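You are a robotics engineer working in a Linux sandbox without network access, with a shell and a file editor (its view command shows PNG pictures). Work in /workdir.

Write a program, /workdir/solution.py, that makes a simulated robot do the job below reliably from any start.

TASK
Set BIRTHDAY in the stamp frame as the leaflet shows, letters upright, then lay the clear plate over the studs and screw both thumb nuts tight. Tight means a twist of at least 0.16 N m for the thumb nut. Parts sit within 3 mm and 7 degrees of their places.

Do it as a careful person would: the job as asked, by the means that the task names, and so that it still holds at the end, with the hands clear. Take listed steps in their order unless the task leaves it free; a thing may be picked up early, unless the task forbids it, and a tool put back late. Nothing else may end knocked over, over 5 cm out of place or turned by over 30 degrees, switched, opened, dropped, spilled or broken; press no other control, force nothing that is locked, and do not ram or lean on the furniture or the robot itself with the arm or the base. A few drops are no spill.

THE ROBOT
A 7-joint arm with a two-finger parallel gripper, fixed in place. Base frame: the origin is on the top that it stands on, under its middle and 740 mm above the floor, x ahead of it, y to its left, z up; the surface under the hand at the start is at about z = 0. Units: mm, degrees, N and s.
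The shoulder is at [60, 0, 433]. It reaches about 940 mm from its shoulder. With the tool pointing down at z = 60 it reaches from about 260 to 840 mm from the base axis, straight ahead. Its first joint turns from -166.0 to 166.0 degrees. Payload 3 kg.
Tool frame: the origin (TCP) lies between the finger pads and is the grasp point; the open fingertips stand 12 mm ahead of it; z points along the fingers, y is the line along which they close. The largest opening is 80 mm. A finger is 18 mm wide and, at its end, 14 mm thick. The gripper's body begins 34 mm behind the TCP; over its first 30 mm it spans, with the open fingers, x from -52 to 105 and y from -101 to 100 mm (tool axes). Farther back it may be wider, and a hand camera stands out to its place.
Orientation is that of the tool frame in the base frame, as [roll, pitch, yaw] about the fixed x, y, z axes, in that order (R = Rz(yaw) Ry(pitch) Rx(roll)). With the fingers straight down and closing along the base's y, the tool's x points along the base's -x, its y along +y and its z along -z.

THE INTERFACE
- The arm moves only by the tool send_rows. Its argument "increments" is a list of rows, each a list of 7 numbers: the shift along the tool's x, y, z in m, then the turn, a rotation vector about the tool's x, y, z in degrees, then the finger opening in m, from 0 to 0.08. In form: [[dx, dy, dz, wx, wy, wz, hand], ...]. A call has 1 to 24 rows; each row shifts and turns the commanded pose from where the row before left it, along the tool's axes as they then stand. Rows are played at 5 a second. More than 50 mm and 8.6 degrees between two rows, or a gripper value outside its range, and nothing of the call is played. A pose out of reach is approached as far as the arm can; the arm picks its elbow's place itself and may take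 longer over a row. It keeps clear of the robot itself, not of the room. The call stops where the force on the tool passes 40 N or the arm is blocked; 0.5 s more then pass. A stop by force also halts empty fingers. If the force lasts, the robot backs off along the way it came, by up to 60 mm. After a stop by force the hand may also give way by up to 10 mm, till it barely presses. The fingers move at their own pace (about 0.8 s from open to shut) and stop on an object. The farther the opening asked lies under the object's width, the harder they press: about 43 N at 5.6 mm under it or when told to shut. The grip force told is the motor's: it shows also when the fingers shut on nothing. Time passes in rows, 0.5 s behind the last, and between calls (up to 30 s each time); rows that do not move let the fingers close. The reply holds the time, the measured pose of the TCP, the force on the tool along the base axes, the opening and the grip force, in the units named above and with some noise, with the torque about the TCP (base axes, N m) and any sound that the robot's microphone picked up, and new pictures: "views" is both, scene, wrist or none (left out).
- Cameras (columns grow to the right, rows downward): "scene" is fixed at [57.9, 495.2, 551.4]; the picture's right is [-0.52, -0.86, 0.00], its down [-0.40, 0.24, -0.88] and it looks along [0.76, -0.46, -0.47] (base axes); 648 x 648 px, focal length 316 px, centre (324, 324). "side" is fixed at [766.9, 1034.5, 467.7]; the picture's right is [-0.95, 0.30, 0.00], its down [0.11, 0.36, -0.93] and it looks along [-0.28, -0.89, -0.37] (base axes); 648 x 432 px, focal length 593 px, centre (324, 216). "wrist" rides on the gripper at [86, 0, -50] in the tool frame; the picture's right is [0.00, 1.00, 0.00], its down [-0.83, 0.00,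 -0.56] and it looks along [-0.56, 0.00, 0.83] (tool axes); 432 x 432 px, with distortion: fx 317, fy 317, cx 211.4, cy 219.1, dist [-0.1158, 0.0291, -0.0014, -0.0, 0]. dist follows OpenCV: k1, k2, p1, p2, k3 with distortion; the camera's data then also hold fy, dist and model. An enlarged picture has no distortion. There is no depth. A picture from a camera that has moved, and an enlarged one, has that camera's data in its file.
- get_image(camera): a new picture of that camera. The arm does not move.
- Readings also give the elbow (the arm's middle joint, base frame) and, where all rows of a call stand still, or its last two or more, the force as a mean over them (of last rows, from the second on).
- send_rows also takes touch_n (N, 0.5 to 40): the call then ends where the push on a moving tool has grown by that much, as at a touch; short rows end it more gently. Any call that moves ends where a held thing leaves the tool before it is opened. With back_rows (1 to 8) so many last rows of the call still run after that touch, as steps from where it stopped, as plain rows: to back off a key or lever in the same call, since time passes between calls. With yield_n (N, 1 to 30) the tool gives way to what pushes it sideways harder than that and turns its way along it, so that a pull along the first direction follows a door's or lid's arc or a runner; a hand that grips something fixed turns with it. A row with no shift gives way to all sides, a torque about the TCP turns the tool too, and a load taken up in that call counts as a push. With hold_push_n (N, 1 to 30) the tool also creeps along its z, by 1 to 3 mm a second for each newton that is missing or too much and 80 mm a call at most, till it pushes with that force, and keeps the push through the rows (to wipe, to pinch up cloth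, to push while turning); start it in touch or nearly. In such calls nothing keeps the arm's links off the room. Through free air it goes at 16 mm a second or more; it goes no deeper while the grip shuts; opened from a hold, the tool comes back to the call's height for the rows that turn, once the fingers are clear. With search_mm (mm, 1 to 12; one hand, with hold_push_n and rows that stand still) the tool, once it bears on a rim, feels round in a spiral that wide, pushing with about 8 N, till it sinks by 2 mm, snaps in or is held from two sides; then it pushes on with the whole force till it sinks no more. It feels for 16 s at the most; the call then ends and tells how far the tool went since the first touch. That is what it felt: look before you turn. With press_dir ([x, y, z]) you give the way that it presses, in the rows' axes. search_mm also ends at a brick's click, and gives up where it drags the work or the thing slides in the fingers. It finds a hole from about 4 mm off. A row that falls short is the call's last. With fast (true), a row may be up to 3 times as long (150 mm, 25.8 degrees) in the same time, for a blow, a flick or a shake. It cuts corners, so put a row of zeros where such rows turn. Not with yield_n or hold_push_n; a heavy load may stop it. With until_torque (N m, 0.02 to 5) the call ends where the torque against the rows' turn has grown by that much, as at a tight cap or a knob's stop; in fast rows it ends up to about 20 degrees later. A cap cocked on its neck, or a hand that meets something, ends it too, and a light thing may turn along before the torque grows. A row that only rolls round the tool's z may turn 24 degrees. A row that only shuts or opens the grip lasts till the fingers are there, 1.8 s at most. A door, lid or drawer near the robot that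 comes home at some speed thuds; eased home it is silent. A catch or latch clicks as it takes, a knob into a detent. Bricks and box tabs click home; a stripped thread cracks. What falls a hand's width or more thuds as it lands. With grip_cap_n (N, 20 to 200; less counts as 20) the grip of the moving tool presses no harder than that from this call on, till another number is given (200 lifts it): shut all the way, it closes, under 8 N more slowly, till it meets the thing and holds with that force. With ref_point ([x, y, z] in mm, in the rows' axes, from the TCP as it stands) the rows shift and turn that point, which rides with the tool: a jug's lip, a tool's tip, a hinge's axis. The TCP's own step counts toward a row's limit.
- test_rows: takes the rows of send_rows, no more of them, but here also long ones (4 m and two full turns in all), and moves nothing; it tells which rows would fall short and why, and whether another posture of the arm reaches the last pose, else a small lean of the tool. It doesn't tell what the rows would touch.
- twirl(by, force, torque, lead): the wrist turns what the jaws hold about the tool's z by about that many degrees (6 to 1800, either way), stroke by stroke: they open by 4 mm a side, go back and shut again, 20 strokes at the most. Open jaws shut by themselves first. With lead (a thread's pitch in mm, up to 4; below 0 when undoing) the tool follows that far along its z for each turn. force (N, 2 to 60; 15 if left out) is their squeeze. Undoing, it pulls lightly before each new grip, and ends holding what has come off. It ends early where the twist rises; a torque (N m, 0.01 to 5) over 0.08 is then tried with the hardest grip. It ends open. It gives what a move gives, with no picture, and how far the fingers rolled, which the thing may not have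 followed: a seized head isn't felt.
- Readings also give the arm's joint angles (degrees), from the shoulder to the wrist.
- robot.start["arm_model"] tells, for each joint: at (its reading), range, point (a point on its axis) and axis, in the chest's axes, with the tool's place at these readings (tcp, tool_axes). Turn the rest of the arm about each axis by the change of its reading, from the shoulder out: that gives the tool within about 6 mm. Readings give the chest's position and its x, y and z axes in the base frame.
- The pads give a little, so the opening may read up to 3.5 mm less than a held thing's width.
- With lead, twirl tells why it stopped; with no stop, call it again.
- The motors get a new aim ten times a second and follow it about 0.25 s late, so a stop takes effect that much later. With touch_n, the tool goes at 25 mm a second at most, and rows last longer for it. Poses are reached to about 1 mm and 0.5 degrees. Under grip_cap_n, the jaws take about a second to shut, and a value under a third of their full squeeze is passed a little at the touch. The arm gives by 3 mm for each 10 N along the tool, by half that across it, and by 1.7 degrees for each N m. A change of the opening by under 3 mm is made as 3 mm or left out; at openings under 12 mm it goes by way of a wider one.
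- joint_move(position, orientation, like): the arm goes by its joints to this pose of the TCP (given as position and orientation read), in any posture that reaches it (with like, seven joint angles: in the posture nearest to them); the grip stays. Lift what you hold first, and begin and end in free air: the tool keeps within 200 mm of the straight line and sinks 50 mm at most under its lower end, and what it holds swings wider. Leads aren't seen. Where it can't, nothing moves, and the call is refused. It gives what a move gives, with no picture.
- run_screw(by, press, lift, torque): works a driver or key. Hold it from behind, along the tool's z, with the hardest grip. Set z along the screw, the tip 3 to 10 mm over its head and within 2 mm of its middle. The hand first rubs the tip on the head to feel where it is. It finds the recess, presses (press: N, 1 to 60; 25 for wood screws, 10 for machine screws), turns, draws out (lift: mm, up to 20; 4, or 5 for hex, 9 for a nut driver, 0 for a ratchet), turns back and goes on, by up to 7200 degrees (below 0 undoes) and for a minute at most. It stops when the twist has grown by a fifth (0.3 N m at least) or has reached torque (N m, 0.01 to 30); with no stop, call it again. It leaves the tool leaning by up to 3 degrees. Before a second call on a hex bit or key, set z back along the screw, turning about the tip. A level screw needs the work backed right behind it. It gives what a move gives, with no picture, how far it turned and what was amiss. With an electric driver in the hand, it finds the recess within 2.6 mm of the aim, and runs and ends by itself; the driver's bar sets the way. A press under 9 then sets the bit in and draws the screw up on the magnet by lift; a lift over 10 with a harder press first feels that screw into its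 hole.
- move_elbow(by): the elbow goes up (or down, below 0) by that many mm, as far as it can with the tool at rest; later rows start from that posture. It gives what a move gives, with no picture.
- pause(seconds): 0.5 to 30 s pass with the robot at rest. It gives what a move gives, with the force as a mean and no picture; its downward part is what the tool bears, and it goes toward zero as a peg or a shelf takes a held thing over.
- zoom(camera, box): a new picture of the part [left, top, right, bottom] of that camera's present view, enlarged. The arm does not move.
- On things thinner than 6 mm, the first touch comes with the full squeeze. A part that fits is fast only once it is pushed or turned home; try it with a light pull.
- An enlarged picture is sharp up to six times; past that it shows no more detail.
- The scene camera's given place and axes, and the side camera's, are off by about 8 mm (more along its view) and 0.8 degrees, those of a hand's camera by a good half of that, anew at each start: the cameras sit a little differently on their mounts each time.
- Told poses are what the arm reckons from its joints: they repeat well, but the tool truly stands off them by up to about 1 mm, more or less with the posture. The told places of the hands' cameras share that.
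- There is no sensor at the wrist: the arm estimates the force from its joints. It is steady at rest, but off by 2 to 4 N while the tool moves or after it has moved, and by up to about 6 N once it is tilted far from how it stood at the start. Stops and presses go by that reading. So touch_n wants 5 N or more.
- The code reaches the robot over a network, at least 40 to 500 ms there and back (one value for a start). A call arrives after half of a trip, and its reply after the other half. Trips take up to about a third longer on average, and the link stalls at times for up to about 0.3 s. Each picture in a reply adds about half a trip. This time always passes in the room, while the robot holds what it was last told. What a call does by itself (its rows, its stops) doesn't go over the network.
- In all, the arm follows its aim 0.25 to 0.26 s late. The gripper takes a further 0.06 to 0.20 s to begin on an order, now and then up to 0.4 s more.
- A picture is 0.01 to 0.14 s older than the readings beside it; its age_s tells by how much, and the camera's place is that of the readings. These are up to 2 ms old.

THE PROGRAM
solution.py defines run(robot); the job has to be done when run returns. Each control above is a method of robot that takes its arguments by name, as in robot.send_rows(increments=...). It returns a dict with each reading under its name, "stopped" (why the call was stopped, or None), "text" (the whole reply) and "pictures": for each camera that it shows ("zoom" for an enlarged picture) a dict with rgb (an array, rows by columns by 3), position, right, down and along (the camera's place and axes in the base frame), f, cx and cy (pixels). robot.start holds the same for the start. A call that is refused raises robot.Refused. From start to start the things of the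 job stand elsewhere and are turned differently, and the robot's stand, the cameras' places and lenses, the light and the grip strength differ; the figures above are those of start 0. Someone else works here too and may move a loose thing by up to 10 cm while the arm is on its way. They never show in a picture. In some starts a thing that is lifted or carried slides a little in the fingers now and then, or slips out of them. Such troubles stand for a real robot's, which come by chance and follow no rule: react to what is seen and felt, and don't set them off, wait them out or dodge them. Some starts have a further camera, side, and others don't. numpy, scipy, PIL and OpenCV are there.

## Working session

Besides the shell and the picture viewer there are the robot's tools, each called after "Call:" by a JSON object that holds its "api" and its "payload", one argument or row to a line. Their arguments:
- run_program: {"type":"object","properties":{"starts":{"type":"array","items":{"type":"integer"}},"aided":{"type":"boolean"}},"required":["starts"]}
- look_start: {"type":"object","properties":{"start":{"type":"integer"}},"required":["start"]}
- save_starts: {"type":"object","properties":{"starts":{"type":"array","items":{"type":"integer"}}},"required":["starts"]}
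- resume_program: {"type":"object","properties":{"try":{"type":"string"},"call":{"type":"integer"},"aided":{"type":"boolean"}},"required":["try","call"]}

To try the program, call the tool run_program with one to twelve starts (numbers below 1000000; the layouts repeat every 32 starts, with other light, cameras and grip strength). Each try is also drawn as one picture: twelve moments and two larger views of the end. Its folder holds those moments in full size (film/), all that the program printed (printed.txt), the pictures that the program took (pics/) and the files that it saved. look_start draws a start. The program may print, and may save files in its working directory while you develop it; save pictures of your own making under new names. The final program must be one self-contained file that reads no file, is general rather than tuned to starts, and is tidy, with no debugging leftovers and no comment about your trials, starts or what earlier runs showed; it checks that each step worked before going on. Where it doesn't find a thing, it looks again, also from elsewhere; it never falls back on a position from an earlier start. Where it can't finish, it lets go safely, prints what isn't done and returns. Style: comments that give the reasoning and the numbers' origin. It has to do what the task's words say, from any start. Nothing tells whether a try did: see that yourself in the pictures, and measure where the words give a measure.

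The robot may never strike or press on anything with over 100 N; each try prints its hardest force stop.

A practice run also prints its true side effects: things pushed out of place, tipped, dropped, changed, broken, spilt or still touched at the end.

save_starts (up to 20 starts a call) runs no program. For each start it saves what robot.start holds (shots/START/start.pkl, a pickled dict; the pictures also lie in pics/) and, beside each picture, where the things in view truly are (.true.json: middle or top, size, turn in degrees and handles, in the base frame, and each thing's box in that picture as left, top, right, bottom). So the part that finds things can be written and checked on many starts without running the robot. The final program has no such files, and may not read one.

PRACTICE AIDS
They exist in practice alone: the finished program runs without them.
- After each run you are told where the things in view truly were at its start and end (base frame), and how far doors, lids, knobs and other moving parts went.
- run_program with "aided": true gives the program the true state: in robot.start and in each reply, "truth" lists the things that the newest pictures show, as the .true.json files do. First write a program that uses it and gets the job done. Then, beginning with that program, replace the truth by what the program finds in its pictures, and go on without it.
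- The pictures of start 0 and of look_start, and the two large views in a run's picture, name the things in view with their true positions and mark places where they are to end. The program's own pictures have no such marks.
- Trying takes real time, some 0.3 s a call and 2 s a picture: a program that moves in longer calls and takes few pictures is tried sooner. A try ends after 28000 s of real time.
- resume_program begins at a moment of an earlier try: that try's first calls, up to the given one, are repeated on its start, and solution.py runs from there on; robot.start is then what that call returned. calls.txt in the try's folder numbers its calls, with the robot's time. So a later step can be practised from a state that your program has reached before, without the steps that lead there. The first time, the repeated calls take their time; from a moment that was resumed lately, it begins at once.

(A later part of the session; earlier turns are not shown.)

View /workdir/pics/pl5.png

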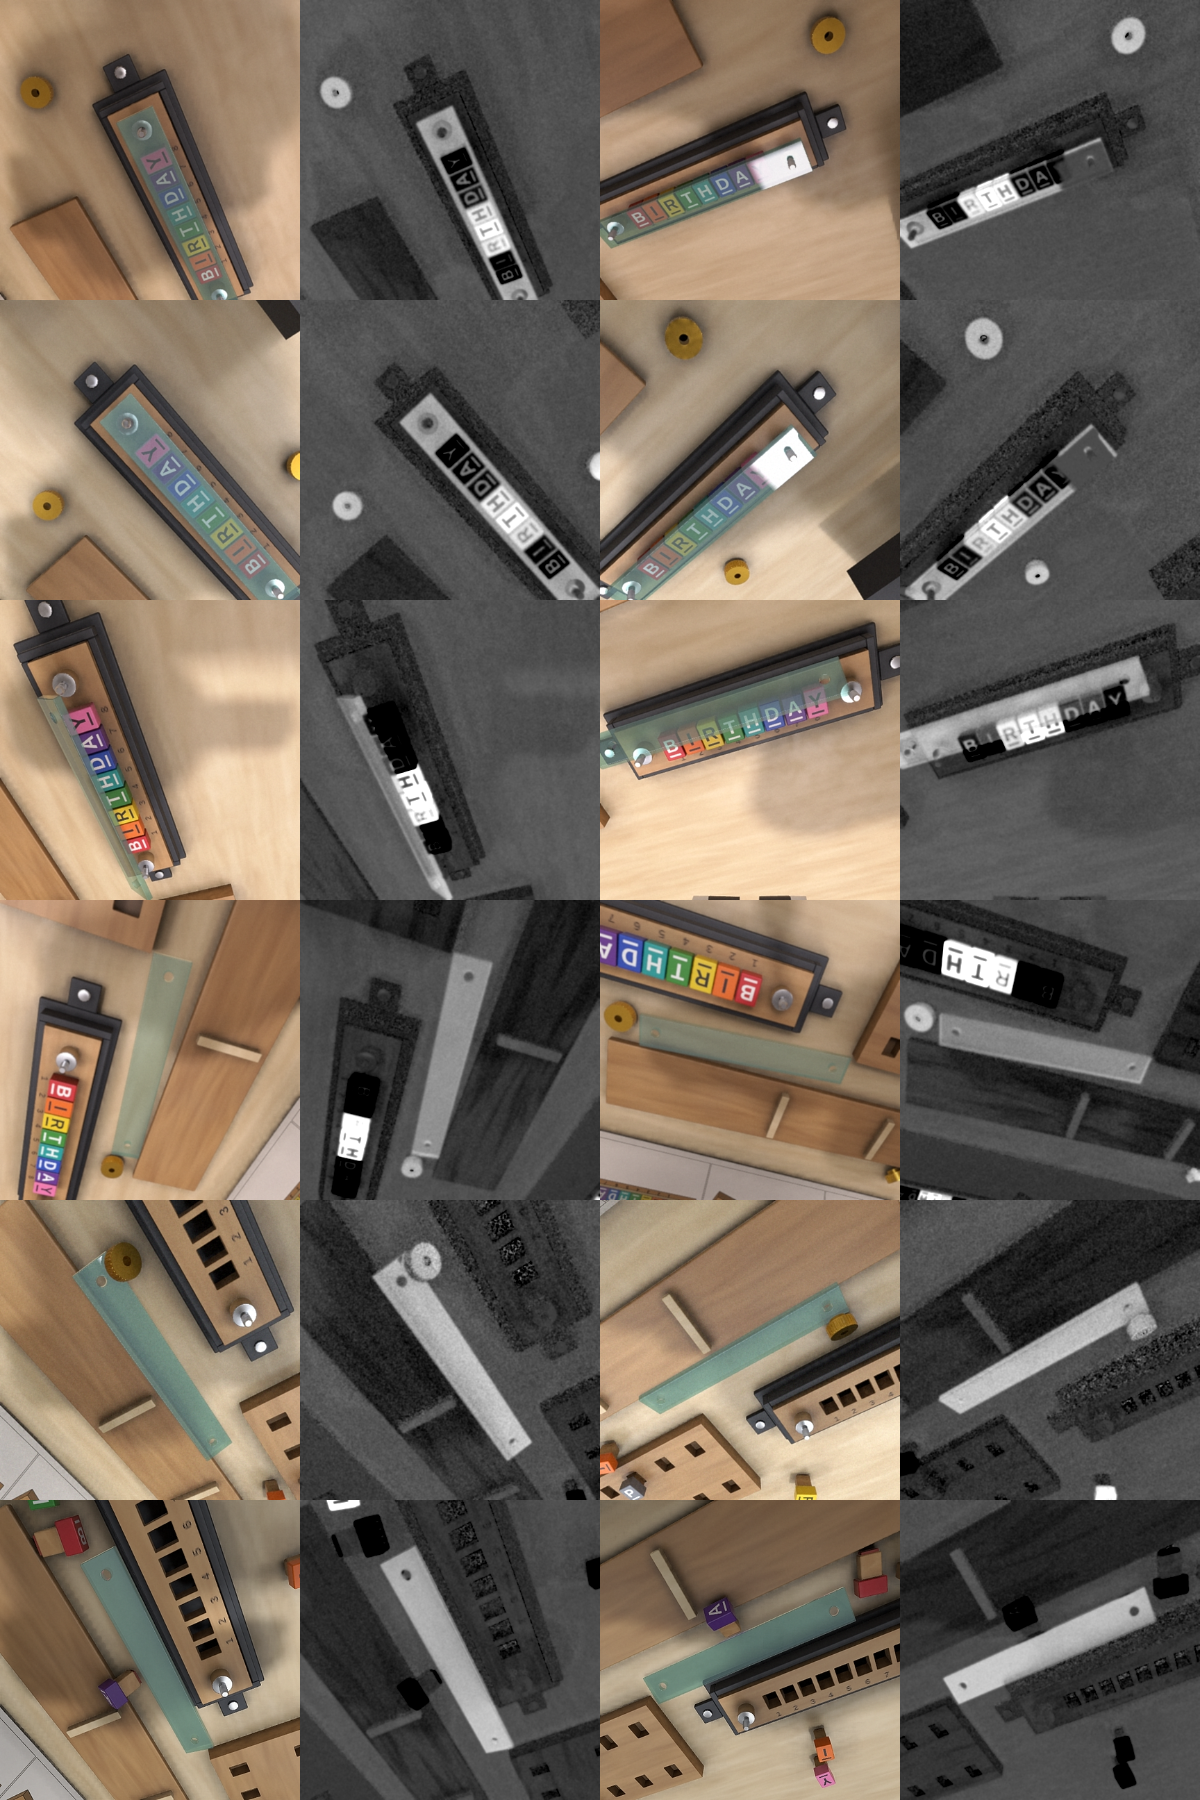

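```bash
cd /workdir && cat src/a_base.py src/b_arm.py
```

```text
"""Sets BIRTHDAY in the stamp frame, lays the clear plate over the studs and tightens both nuts."""
import collections
import functools
import itertools

import cv2
import numpy as np
from scipy.ndimage import map_coordinates
from scipy.optimize import least_squares
from scipy.spatial import KDTree
from scipy.spatial.transform import Rotation

# Lengths are in mm and angles in degrees. A pose is a 4 x 4 matrix.

# ---------------------------------------------------------------- the kit
# Sizes are measured on the parts. The frame's axes: x along the row from socket 1 to 8, y away
# from the printed numbers, origin in the middle of its top face.
FRAME_SIZE = (210.0, 44.0, 16.5)
FRAME_TOP = 28.5                    # above the table, when it sits in its holder
HOLDER_RIM, POCKET_DEPTH = 22.0, 10.0
SOCKET_SIZE = (13.0, 17.0)
SOCKET_X = (np.arange(8) - 3.5) * 17.0
STUD_X = 86.5
# Heights above the frame's top: of its collars and studs, and of the tops of the mounted parts.
COLLAR_TOP, STUD_TOP = 12.2, 26.7
PEG_TOP, PLATE_TOP, NUT_TOP = 12.5, COLLAR_TOP + 6, COLLAR_TOP + 20
PEG_HEIGHT = 33.0

UP = np.array([0.0, 0.0, 1.0])
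# Sets of motions that a fit may change: shifts along x, y, z are 0 to 2, turns about them 3 to 5.
ALL, LEVEL, UPRIGHT = [0, 1, 2, 3, 4, 5], [0, 1, 5], [0, 1, 2, 5]


class Trouble(Exception):
    """A step didn't work; the message tells what was seen or felt."""


# ---------------------------------------------------------------- poses
def pose(at=(0, 0, 0), turn=None):
    T = np.eye(4)
    T[:3, 3] = at
    if turn is not None:
        T[:3, :3] = turn
    return T


def rotvec(vector):
    return cv2.Rodrigues(np.radians(np.array(vector, float)))[0]


def rot(axis, angle):
    return rotvec(np.eye(3)['xyz'.index(axis)] * angle)


def turn_between(A, B):
    """The rotation vector from A to B, in A's axes."""
    return Rotation.from_matrix(A[:3, :3].T @ B[:3, :3]).as_rotvec(degrees=True)


def flat(x, y, z, yaw):
    return pose((x, y, z), rot('z', yaw))


def yaw_of(T):
    return np.degrees(np.arctan2(T[1, 0], T[0, 0]))


def shifted(T, by):
    return pose(T[:3, 3] + by, T[:3, :3])


def at_height(T, z):
    return pose((*T[:2, 3], z), T[:3, :3])


def tilt_of(T):
    """The angle between a pose's z and the vertical, up or down."""
    return np.degrees(np.arccos(min(abs(T[2, 2]), 1.0)))


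def apply(T, points):
    return np.asarray(points, float) @ T[:3, :3].T + T[:3, 3]


inv = np.linalg.inv
norm = np.linalg.norm


def unit(v):
    return v / np.maximum(norm(v, axis=-1, keepdims=True), 1e-9)


def wrap(angle, low=-180.0):
    return (angle - low) % 360.0 + low


def corners(low, high):
    return np.array(list(itertools.product(*zip(low, high))), float)


# ---------------------------------------------------------------- pictures
class View:
    """A picture and its camera. `mount` corrects the camera's told pose, in its own axes."""

    def __init__(self, picture, mount=None):
        self.rgb = np.ascontiguousarray(picture['rgb'])
        axes = np.column_stack([picture[k] for k in ('right', 'down', 'along')])
        self.told = pose(picture['position'], Rotation.from_matrix(axes).as_matrix())
        self.T = self.told if mount is None else self.told @ mount
        self.f = picture['f']
        # The told centre counts from a pixel's corner; arrays count from its middle.
        self.centre = np.array([picture['cx'], picture['cy']]) - 0.5
        self.k1, self.k2 = picture.get('dist', (0, 0))[:2]
        self.size = np.array(self.rgb.shape[1::-1])
        self.hidden = np.zeros(self.rgb.shape[:2], np.uint8)   # where the fingers are
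        self.gain = np.ones(3)                                 # takes out the colour cast

    @property
    def eye(self):
        return self.T[:3, 3]

    def colours(self):
        """The picture without its colour cast and grain."""
        return cv2.GaussianBlur((self.rgb * self.gain).astype(np.float32), (0, 0), 0.8) + 1

    def project(self, points, T=None):
        T = self.T if T is None else T
        q = (np.asarray(points, float) - T[:3, 3]) @ T[:3, :3]
        xy = q[..., :2] / np.maximum(q[..., 2:], 1.0)
        if self.k1:
            r2 = np.minimum((xy ** 2).sum(-1, keepdims=True), 2.0)
            xy = xy * (1 + self.k1 * r2 + self.k2 * r2 ** 2)
        return xy * self.f + self.centre

    def rays(self, pixels):
        seen = xy = (np.asarray(pixels, float) - self.centre) / self.f
        for _ in range(8 if self.k1 else 0):
            r2 = (xy ** 2).sum(-1, keepdims=True)
            xy = seen / (1 + self.k1 * r2 + self.k2 * r2 ** 2)
        return np.concatenate([xy, np.ones_like(xy[..., :1])], -1) @ self.T[:3, :3].T

    def on_level(self, pixels, z):
        ray = self.rays(pixels)
        return self.eye + ray * (z - self.eye[2]) / np.minimum(ray[..., 2:], -1e-3)

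    def scale(self, point):
        """Pixels per mm at that point."""
        return self.f / max((point - self.eye) @ self.T[:3, 2], 1.0)

    def shows(self, pixels, border=2):
        inside = ((pixels >= border) & (pixels <= self.size - 1 - border)).all(-1)
        at = np.clip(np.round(pixels), 0, self.size - 1).astype(int)
        return inside & (self.hidden[at[..., 1], at[..., 0]] == 0)

    def box_round(self, points, margin, T=None):
        """The square to enlarge for these points and `margin` mm round them, or None."""
        T = self.T if T is None else T
        points = np.atleast_2d(points)
        pixels = self.project(points, T)
        spare = margin * self.f / max(np.mean((points - T[:3, 3]) @ T[:3, 2]), 30)
        low, high = (np.clip(p, 0, self.size) for p in (pixels.min(0) - spare, pixels.max(0) + spare))
        if (high - low).min() < 8:
            return None
        # An enlargement is sharp up to six times.
        half = np.clip((high - low).max(), self.size.max() / 6, self.size.min()) / 2
        middle = np.clip((low + high) / 2, half, self.size - half)
        return [int(round(v)) for v in (*(middle - half), *(middle + half))]

    def outline(self, points):
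        """Mask of the convex body with these corners."""
        mask = np.zeros_like(self.hidden)
        pixels = np.clip(self.project(points), -5000, 5000)
        cv2.fillConvexPoly(mask, cv2.convexHull(np.round(pixels * 8).astype(np.int32)), 1, shift=3)
        return mask

    def flatten(self, T, half, step, image=None):
        """The plane z = 0 of T as a map, rows along its y and columns along its x, with the
        mask of what the picture shows of it."""
        image = self.rgb if image is None else image
        x, y = (np.arange(-round(h / step), round(h / step) + 1) * step for h in half)
        grid = np.stack(np.broadcast_arrays(x[None, :], y[:, None], 0.0), -1)
        pixels = self.project(apply(T, grid)).astype(np.float32)
        blur = 0.4 * step * self.scale(T[:3, 3])
        if 0.6 < blur < 6:
            image = cv2.GaussianBlur(image, (0, 0), blur)
        return (cv2.remap(image, pixels, None, cv2.INTER_LINEAR, borderMode=cv2.BORDER_REPLICATE),
                self.shows(pixels, 0))


def edge_offsets(view, image, points, tangents, outward, reach, signed):
    """Looks across model edges, `reach` mm either way, for the sharpest step in `image`.

    With `signed`, only steps that get brighter going outward count. Returns which points found
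    one, where it lies, the pixel normals and the slopes as a share of the brightness there."""
    at = view.project(points)
    along = unit(view.project(points + 0.1 * tangents) - at)
    normal = along[:, ::-1] * (1, -1)
    normal *= np.where(((view.project(points + 0.1 * outward) - at) * normal).sum(1) < 0, -1, 1)[:, None]
    span = max(2.5, reach * view.scale(points.mean(0)))
    steps = np.arange(-np.ceil(span * 2) - 2, np.ceil(span * 2) + 3) / 2
    line = at[:, None] + steps[None, :, None] * normal[:, None]
    # Five parallel lines are averaged against the grain of the picture.
    wide = (line[None] + np.arange(-2, 3)[:, None, None, None] * along[None, :, None]).astype(np.float32)
    values = np.mean([cv2.remap(image, w, None, cv2.INTER_LINEAR, borderMode=cv2.BORDER_REPLICATE)
                      for w in wide], 0).reshape(len(at), len(steps), -1)
    slope = np.gradient(cv2.GaussianBlur(values, (7, 1), 1.4).reshape(values.shape), axis=1) * 2
    slope = slope[..., 0] if signed else norm(slope, axis=2)
    # Of two like steps the nearer one wins.
    best = (slope * (1 - 0.4 * (steps / steps[-1]) ** 2))[:, 2:-2].argmax(1) + 2
    rows = np.arange(len(at))
    for _ in range(2):
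        best = np.clip(best + np.sign(slope[rows, best + 1] - slope[rows, best - 1]).astype(int)
                       * (np.maximum(slope[rows, best + 1], slope[rows, best - 1]) > slope[rows, best]),
                       1, len(steps) - 2)
    before, peak, after = (slope[rows, best + k] for k in (-1, 0, 1))
    shift = steps[best] + np.clip(0.25 * (after - before) / np.maximum(2 * peak - before - after, 1e-6), -0.5, 0.5)
    found = at + shift[:, None] * normal
    ok = (peak >= np.maximum(before, after)) & (peak > 0) & view.shows(at, 4) & view.shows(found, 4)
    return ok, found, normal, peak / (values[rows, best].mean(1) + 12)


def placed_edges(T, edges):
    return apply(T, edges[:, 0]), edges[:, 1] @ T[:3, :3].T, edges[:, 2] @ T[:3, :3].T


def moved(T, x):
    """The pose after a shift x[:3] and a turn x[3:], both along its own axes."""
    return T @ pose(x[:3], rotvec(x[3:]))


def fit_views(sights, T, free, reaches, signed=False, faint=0.015):
    """Moves a model until its edges lie on steps in the pictures.

    A sight is a view, its image and the edges that it shows, as rows of point, tangent and outward
    normal. `free` lists which of the six motions of moved() may change. Returns the pose and the
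    share of the shown edges that were met."""
    met = 0.0
    for reach in reaches:
        steps, shown = [], 0
        for view, image, edges in sights:
            points, tangents, outward = placed_edges(T, edges)
            ok, found, normal, strength = edge_offsets(view, image, points, tangents, outward, reach, signed)
            ok &= strength > faint
            shown += view.shows(view.project(points), 4).sum()
            if ok.sum() >= 12:
                steps.append((view, edges[ok, 0], found[ok], normal[ok], view.scale(points[ok].mean(0))))
        if not steps:
            return T, 0.0

        def misses(values):
            tried = moved(T, np.eye(6)[:, free] @ values)
            # The faint pull towards the guess settles motions that the edges leave open.
            return np.concatenate([((view.project(apply(tried, points)) - found) * normal).sum(1) / scale
                                   for view, points, found, normal, scale in steps] + [0.01 * values])

        fit = least_squares(misses, np.zeros(len(free)), loss='cauchy', f_scale=0.3 * reach, max_nfev=12)
        T = moved(T, np.eye(6)[:, free] @ fit.x)
        # An edge is met within 0.35 mm or a pixel; several views agree to some 0.6 mm only.
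        met = (abs(fit.fun[:-len(free)]) < max(0.35 if len(sights) == 1 else 0.6, 1 / steps[0][-1])).sum() / shown
    return T, met


def fit_edges(view, image, T, edges, *arguments, **options):
    return fit_views([(view, image, edges)], T, *arguments, **options)


def red_image(view):
    """The red channel, in which wood is brightest against holes, ink and the black holder."""
    return view.rgb[..., 0].astype(np.float32)


# ---------------------------------------------------------------- the arm
SHOULDER = np.array([60.0, 0.0, 433.0])
ARM_SPAN = (232.0, 712.0)   # shoulder to wrist: 223 folded and 719 stretched, less a reserve
UPPER_ARM, FOREARM = 326.6, 392.8
WRIST_BACK, WRIST_ASIDE = 207.0, 88.0   # the wrist's place from the TCP, by the arm model
ROLL_RANGE = (-200.0, 110.0)            # the last joint's range, less 9 degrees a side
CAMERA = np.array([86.0, 0.0, -50.0])   # in the tool's axes
DOWN = np.diag([-1.0, 1.0, -1.0])       # fingers down, camera towards the base's -x
OUT_OF_REACH = 'a pose was out of reach'


def azimuth(point):
    return np.degrees(np.arctan2(point[1] - SHOULDER[1], point[0] - SHOULDER[0]))


def radius(point):
    return norm(point[:2] - SHOULDER[:2])


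def polar(r, angle, z):
    return np.array([*(SHOULDER[:2] + r * rot('z', angle)[:2, 0]), z])


def within(point, near, far):
    """The point, moved towards or away from the first joint's axis into that ring."""
    return polar(np.clip(radius(point), near, far), azimuth(point), point[2])


def hand(yaw, pitch=0.0):
    """The tool's axes: the camera looks towards `yaw`; `pitch` swings the fingers to its side."""
    return rot('z', yaw) @ DOWN @ rot('y', pitch)


def lean_and_roll(T):
    """Splits the tool's axes into a lean from the vertical and about the last joint's angle."""
    axis = np.cross(-UP, T[:3, 2])
    lean = unit(axis) * np.degrees(np.arctan2(norm(axis), -T[2, 2]))
    yaw = yaw_of(rotvec(-lean) @ T[:3, :3] @ DOWN)
    # The gap in the joint's range lies round 135 degrees.
    return lean, wrap(azimuth(T[:3, 3]) - yaw, -225.0)


def wrist_of(T):
    """Where the wrist is when it stands aside towards the shoulder, as in a long reach."""
    axis = T[:3, 2]
    back = T[:3, 3] - WRIST_BACK * axis
    # Close to the base the offset still points at the first joint's axis, not up.
    aim = np.array([*SHOULDER[:2], back[2] + 0.25 * (SHOULDER[2] - back[2])]) - back
    return back + WRIST_ASIDE * unit(aim - (aim @ axis) * axis)


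def nominal_joints(T):
    """About the joint angles for this pose with the elbow at its top."""
    wrist = wrist_of(T)
    span = np.clip(norm(wrist - SHOULDER), 100, 719)

    def corner(a, b, opposite):
        return np.degrees(np.arccos((a * a + b * b - opposite * opposite) / (2 * a * b)))

    # The elbow stands 82.5 mm aside, so the links' lines are 14.6 and 12.1 degrees off their axes.
    shoulder = np.degrees(np.arctan2(radius(wrist), wrist[2] - SHOULDER[2])) - corner(UPPER_ARM, span, FOREARM) - 14.6
    elbow = 206.7 - corner(UPPER_ARM, FOREARM, span)
    outward = np.degrees(np.arctan2(T[:3, 2] @ rot('z', azimuth(wrist))[:, 0], -T[2, 2]))
    return [azimuth(wrist), shoulder, 0.0, elbow, 0.0, 180 - outward - shoulder - elbow, lean_and_roll(T)[1]]


def reserve(T):
    """How many mm the arm is from being fully stretched or folded, or from its own column. A degree
    to the stop of the wrist's bend (-33 degrees, less a reserve) counts as 3 mm."""
    span = norm(wrist_of(T) - SHOULDER)
    if span > 450:
        return ARM_SPAN[1] - span
    # The robot keeps the fingers 180 mm, the camera 160 and the hand's ends 105 from the column's axis.
    near = [radius(p) for p in apply(T, [(0, 0, 0), CAMERA, (0, -101, -35), (0, 101, -35)])] - np.array([180, 165, 110, 110])
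    return min(span - ARM_SPAN[0], 3 * (nominal_joints(T)[5] + 28), *near)


def line(A, B, step, angle=6.0):
    """Poses on the straight way from A to B, at most `step` mm and `angle` degrees apart."""
    turn, way = turn_between(A, B), B[:3, 3] - A[:3, 3]
    n = int(max(1, np.ceil(norm(way) / step), np.ceil(norm(turn) / angle)))
    return [pose(A[:3, 3] + way * k / n, A[:3, :3] @ rotvec(turn * k / n)) for k in range(1, n + 1)]


def reachable(T, spare=0.0):
    """The pose, moved along the radius as little as it takes to bring it within reach."""
    for _ in range(40):
        if reserve(T) >= spare:
            break
        at = T[:3, 3]
        T = pose(polar(radius(at) + (-6 if radius(at) > 500 else 6), azimuth(at), at[2]), T[:3, :3])
    return T


def sweep(A, B):
    """Poses from A to B: on the straight line, but round the base, within reach, and with the
    last joint kept off the gap in its range."""
    def coordinates(T):
        lean, roll = lean_and_roll(T)
        return np.array([*T[:3, 3], roll, *(rot('z', -azimuth(T[:3, 3])) @ lean)])

    a, b = coordinates(A), coordinates(B)
    length = norm((b - a)[:2])
    t = np.linspace(0, 1, 101)
    c = a + (b - a) * t[:, None]
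    # The hand is 100 mm wide a side, and the stand reaches 80 mm beyond the first joint's axis.
    least = np.minimum(300, np.minimum(radius(a) + 0.6 * length * t, radius(b) + 0.6 * length * (1 - t)))
    angle = np.array([azimuth(p) for p in c])
    at = np.array([polar(max(radius(p), r), q, p[2]) for p, r, q in zip(c, least, angle)])
    if abs(angle[-1] - angle[0]) > 120:
        angle = np.linspace(angle[0], angle[-1], len(t))
        at = np.array([polar(radius(p), q, p[2]) for p, q in zip(at, angle)])
    # A row may hold 50 mm and 8.6 degrees.
    turn = abs(np.diff(angle - c[:, 3])) + norm(np.diff(c[:, 4:], axis=0), axis=1) \
        + abs(np.diff(angle)) * np.radians(norm(c[1:, 4:], axis=1))
    cost = np.r_[0, np.cumsum(np.maximum(norm(np.diff(at, axis=0), axis=1) / 44, turn / 8) + 1e-6)]
    # Start and end are eased; the middle is then 1.2 times as fast as the mean.
    n = int(np.ceil(1.2 * cost[-1]))
    k = np.arange(1, n) / n
    table = np.column_stack([at, angle, c[:, 3:]])
    poses = []
    for done in cost[-1] * (k - 0.2 * np.sin(2 * np.pi * k) / (2 * np.pi)):
        row = [np.interp(done, cost, column) for column in table.T]
        poses.append(reachable(pose(row[:3], rotvec(rot('z', row[3]) @ row[5:]) @ hand(row[3] - row[4]))))
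    return poses + [B]


def finger_corners(gap, side, grow=0.0):
    """One finger as two convex bodies in the tool's axes: its tip, and the shank that spreads."""
    y = gap / 2
    tip = corners((-9 - grow, y - grow, -7), (9 + grow, y + 14 + grow, 12 + grow))
    shank = np.vstack([corners((-9 - grow, y + 5 - grow, -5), (9 + grow, y + 14 + grow, -5)),
                       corners((-11 - grow, y + 8 - grow, -37), (11 + grow, y + 26 + grow, -22))])
    return [body * (1, side, 1) for body in (tip, shank)]


class Arm:
    """Sends rows, keeps track of the commanded pose, and takes the hand camera's pictures."""

    def __init__(self, robot):
        self.robot = robot
        self.mount = np.eye(4)
        self.gain = np.ones(3)
        self.opening = 80.0
        self.note(robot.start)
        self.aim = self.T
        self.blank = View(robot.start['pictures']['wrist'])
        self.camera = pose(CAMERA, (inv(self.T) @ self.blank.told)[:3, :3])     # as told, in the tool's axes

    def note(self, reply):
        self.reply = reply
        self.T = pose(reply['position'], Rotation.from_euler('xyz', reply['orientation'], degrees=True).as_matrix())
        self.gap = reply['finger_gap']
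        self.stop = reply['stopped']
        self.settled = False

    def rows(self, poses):
        """The rows to these poses, and the pose they end at. The robot rounds a row to 0.1 mm and
        0.01 degrees, so each row makes up for the rounding of those before it."""
        rows, last = [], self.aim
        for T in poses:
            shift, turn = np.round((inv(last) @ T)[:3, 3], 1), np.round(turn_between(last, T), 2)
            rows.append([float(v) for v in (*shift / 1000, *turn, self.opening / 1000)])
            last = moved(last, np.r_[shift, turn])
        return rows, last

    def play(self, poses, opening=None, **options):
        """Goes through the poses. Returns False where the robot stopped on the way."""
        if opening is not None:
            self.opening = float(np.clip(opening, 0, 80))
        limits = np.array([49.0, 8.5]) * (3 if options.get('fast') else 1)
        poses = [T for A, B in zip([self.aim] + poses, poses) for T in line(A, B, *limits)]
        calls = int(np.ceil(len(poses) / 24))
        for part in np.array_split(np.arange(len(poses)), calls):
            rows, self.aim = self.rows([poses[i] for i in part])
            self.note(self.robot.send_rows(increments=rows, **options))
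            if not self.stop and any(key.startswith('out of reach') for key in self.reply):
                self.stop = OUT_OF_REACH
            if self.stop:
                self.aim = self.T
                return False
        return True

    def straight(self, T, step=20.0, rest=0, **options):
        return self.play(line(self.aim, T, step) + [T] * rest, **options)

    def follow(self, poses, opening=None):
        """A long way through free air."""
        for part in np.array_split(np.arange(len(poses)), int(np.ceil(len(poses) / 24))):
            if not self.play([poses[i] for i in part], opening):
                return False
            self.straighten()
        return True

    def swing(self, T, rest=1):
        return self.follow(sweep(self.aim, T) + [T] * rest)

    def rise(self, by, **options):
        return self.straight(shifted(self.aim, by * UP), 15, **options)

    def trim(self, T, tolerance=0.2):
        """Goes to the pose and takes out the millimetre or so that the joints' friction leaves."""
        if not self.straight(T, 10, 1):
            return False
        for _ in range(3):
            miss = T[:3, 3] - self.T[:3, 3]
            if norm(miss) < tolerance and norm(turn_between(T, self.T)) < 2 * tolerance:
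                break
            if norm(miss) > 4:
                self.stop = 'it stays %.0f mm off its aim' % norm(miss)
                self.aim = self.T
                return False
            aim = pose(self.aim[:3, 3] + 0.8 * miss, self.aim[:3, :3] @ rotvec(0.8 * turn_between(self.T, T)))
            if not self.play([aim, aim]):
                return False
        return True

    def feel_down(self, depth, touch=7.0, slow=()):
        """Goes down till the hand or its load touches. Between the two depths `slow` it creeps,
        since a stop takes effect 0.25 s late. Returns how far it went."""
        start, done, poses = self.T[2, 3], 0.0, []
        while done < depth:
            done = min(depth, done + (1.2 if slow and slow[0] - 3 < done < slow[1] else 4.0))
            poses.append(shifted(self.aim, -done * UP))
        self.play(poses, touch_n=touch)
        return start - self.T[2, 3]

    def straighten(self):
        """Turns of the hand drag the elbow sideways, till joints end at their stops."""
        if abs(self.reply['joint angles'][2]) > 38:
            self.note(self.robot.move_elbow(by=80))

    @property
    def twisted(self):
        """Where the wrist is about straight, rolls of the hand go into the forearm and stay there."""
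        angles = self.reply['joint angles']
        return abs(angles[2]) > 80 or abs(angles[4]) > (80 if tilt_of(self.T) < 10 else 125)

    def untwist(self, T):
        """Goes to the pose in the plain posture. The hand may swing 200 mm aside and 50 mm down."""
        angles = Rotation.from_matrix(T[:3, :3]).as_euler('xyz', degrees=True)
        try:
            self.note(self.robot.joint_move(position=T[:3, 3].tolist(), orientation=angles.tolist(),
                                            like=[float(q) for q in nominal_joints(T)]))
            self.aim = self.T
        except self.robot.Refused:
            pass    # the present posture may serve, too

    def grip(self, opening, **options):
        return self.play([self.aim], opening, **options)

    def settle(self):
        if not self.settled:
            self.note(self.robot.pause(seconds=0.5))
            self.settled = True

    def seen(self, picture):
        """A picture's told place and the tool's differ by about 1 mm. The hand is steered by the
        tool's, so the camera's is reckoned from that."""
        view = View(picture)
        view.told[:3, 3] = self.T[:3, 3] + view.told[:3, :3] @ self.camera[:3, :3].T @ self.camera[:3, 3]
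        view.T = view.told @ self.mount
        view.gain = self.gain
        for side in (-1, 1):
            for body in finger_corners(self.gap, side, 0.7 if self.calibrated else 5.0):
                view.hidden |= view.outline(apply(self.T, body))
        return view

    @property
    def calibrated(self):
        return not np.array_equal(self.mount, np.eye(4))

    def picture(self):
        self.settle()
        return self.seen(self.robot.get_image(camera='wrist')['pictures']['wrist'])

    def zoom(self, points, margin):
        """An enlarged picture of these points and `margin` mm round them, or None."""
        self.settle()
        box = self.blank.box_round(points, margin, self.T @ self.camera @ self.mount)
        return box and self.seen(self.robot.zoom(camera='wrist', box=box)['pictures']['zoom'])


def looking_at(point, axes, distance, slant):
    """The tool pose from which the camera sees the point `slant` degrees off the fingers' way."""
    return pose(point - axes @ (CAMERA + distance * rot('y', -slant)[:, 2]), axes)


def vantage(point, roll, distance, slant, low=90.0):
    """A pose to look at the point from, leaning only as far as the reach asks for."""
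    angle = azimuth(point)
    for lean in (0, 10, 20, 30) if radius(point) > 500 else (0, -10, -20):
        T = looking_at(point, rotvec(rot('z', angle)[:, 1] * -lean) @ hand(angle - roll), distance, slant)
        T[2, 3] = max(T[2, 3], low)
        if reserve(T) >= 25:
            break
    return reachable(T, 25)
```

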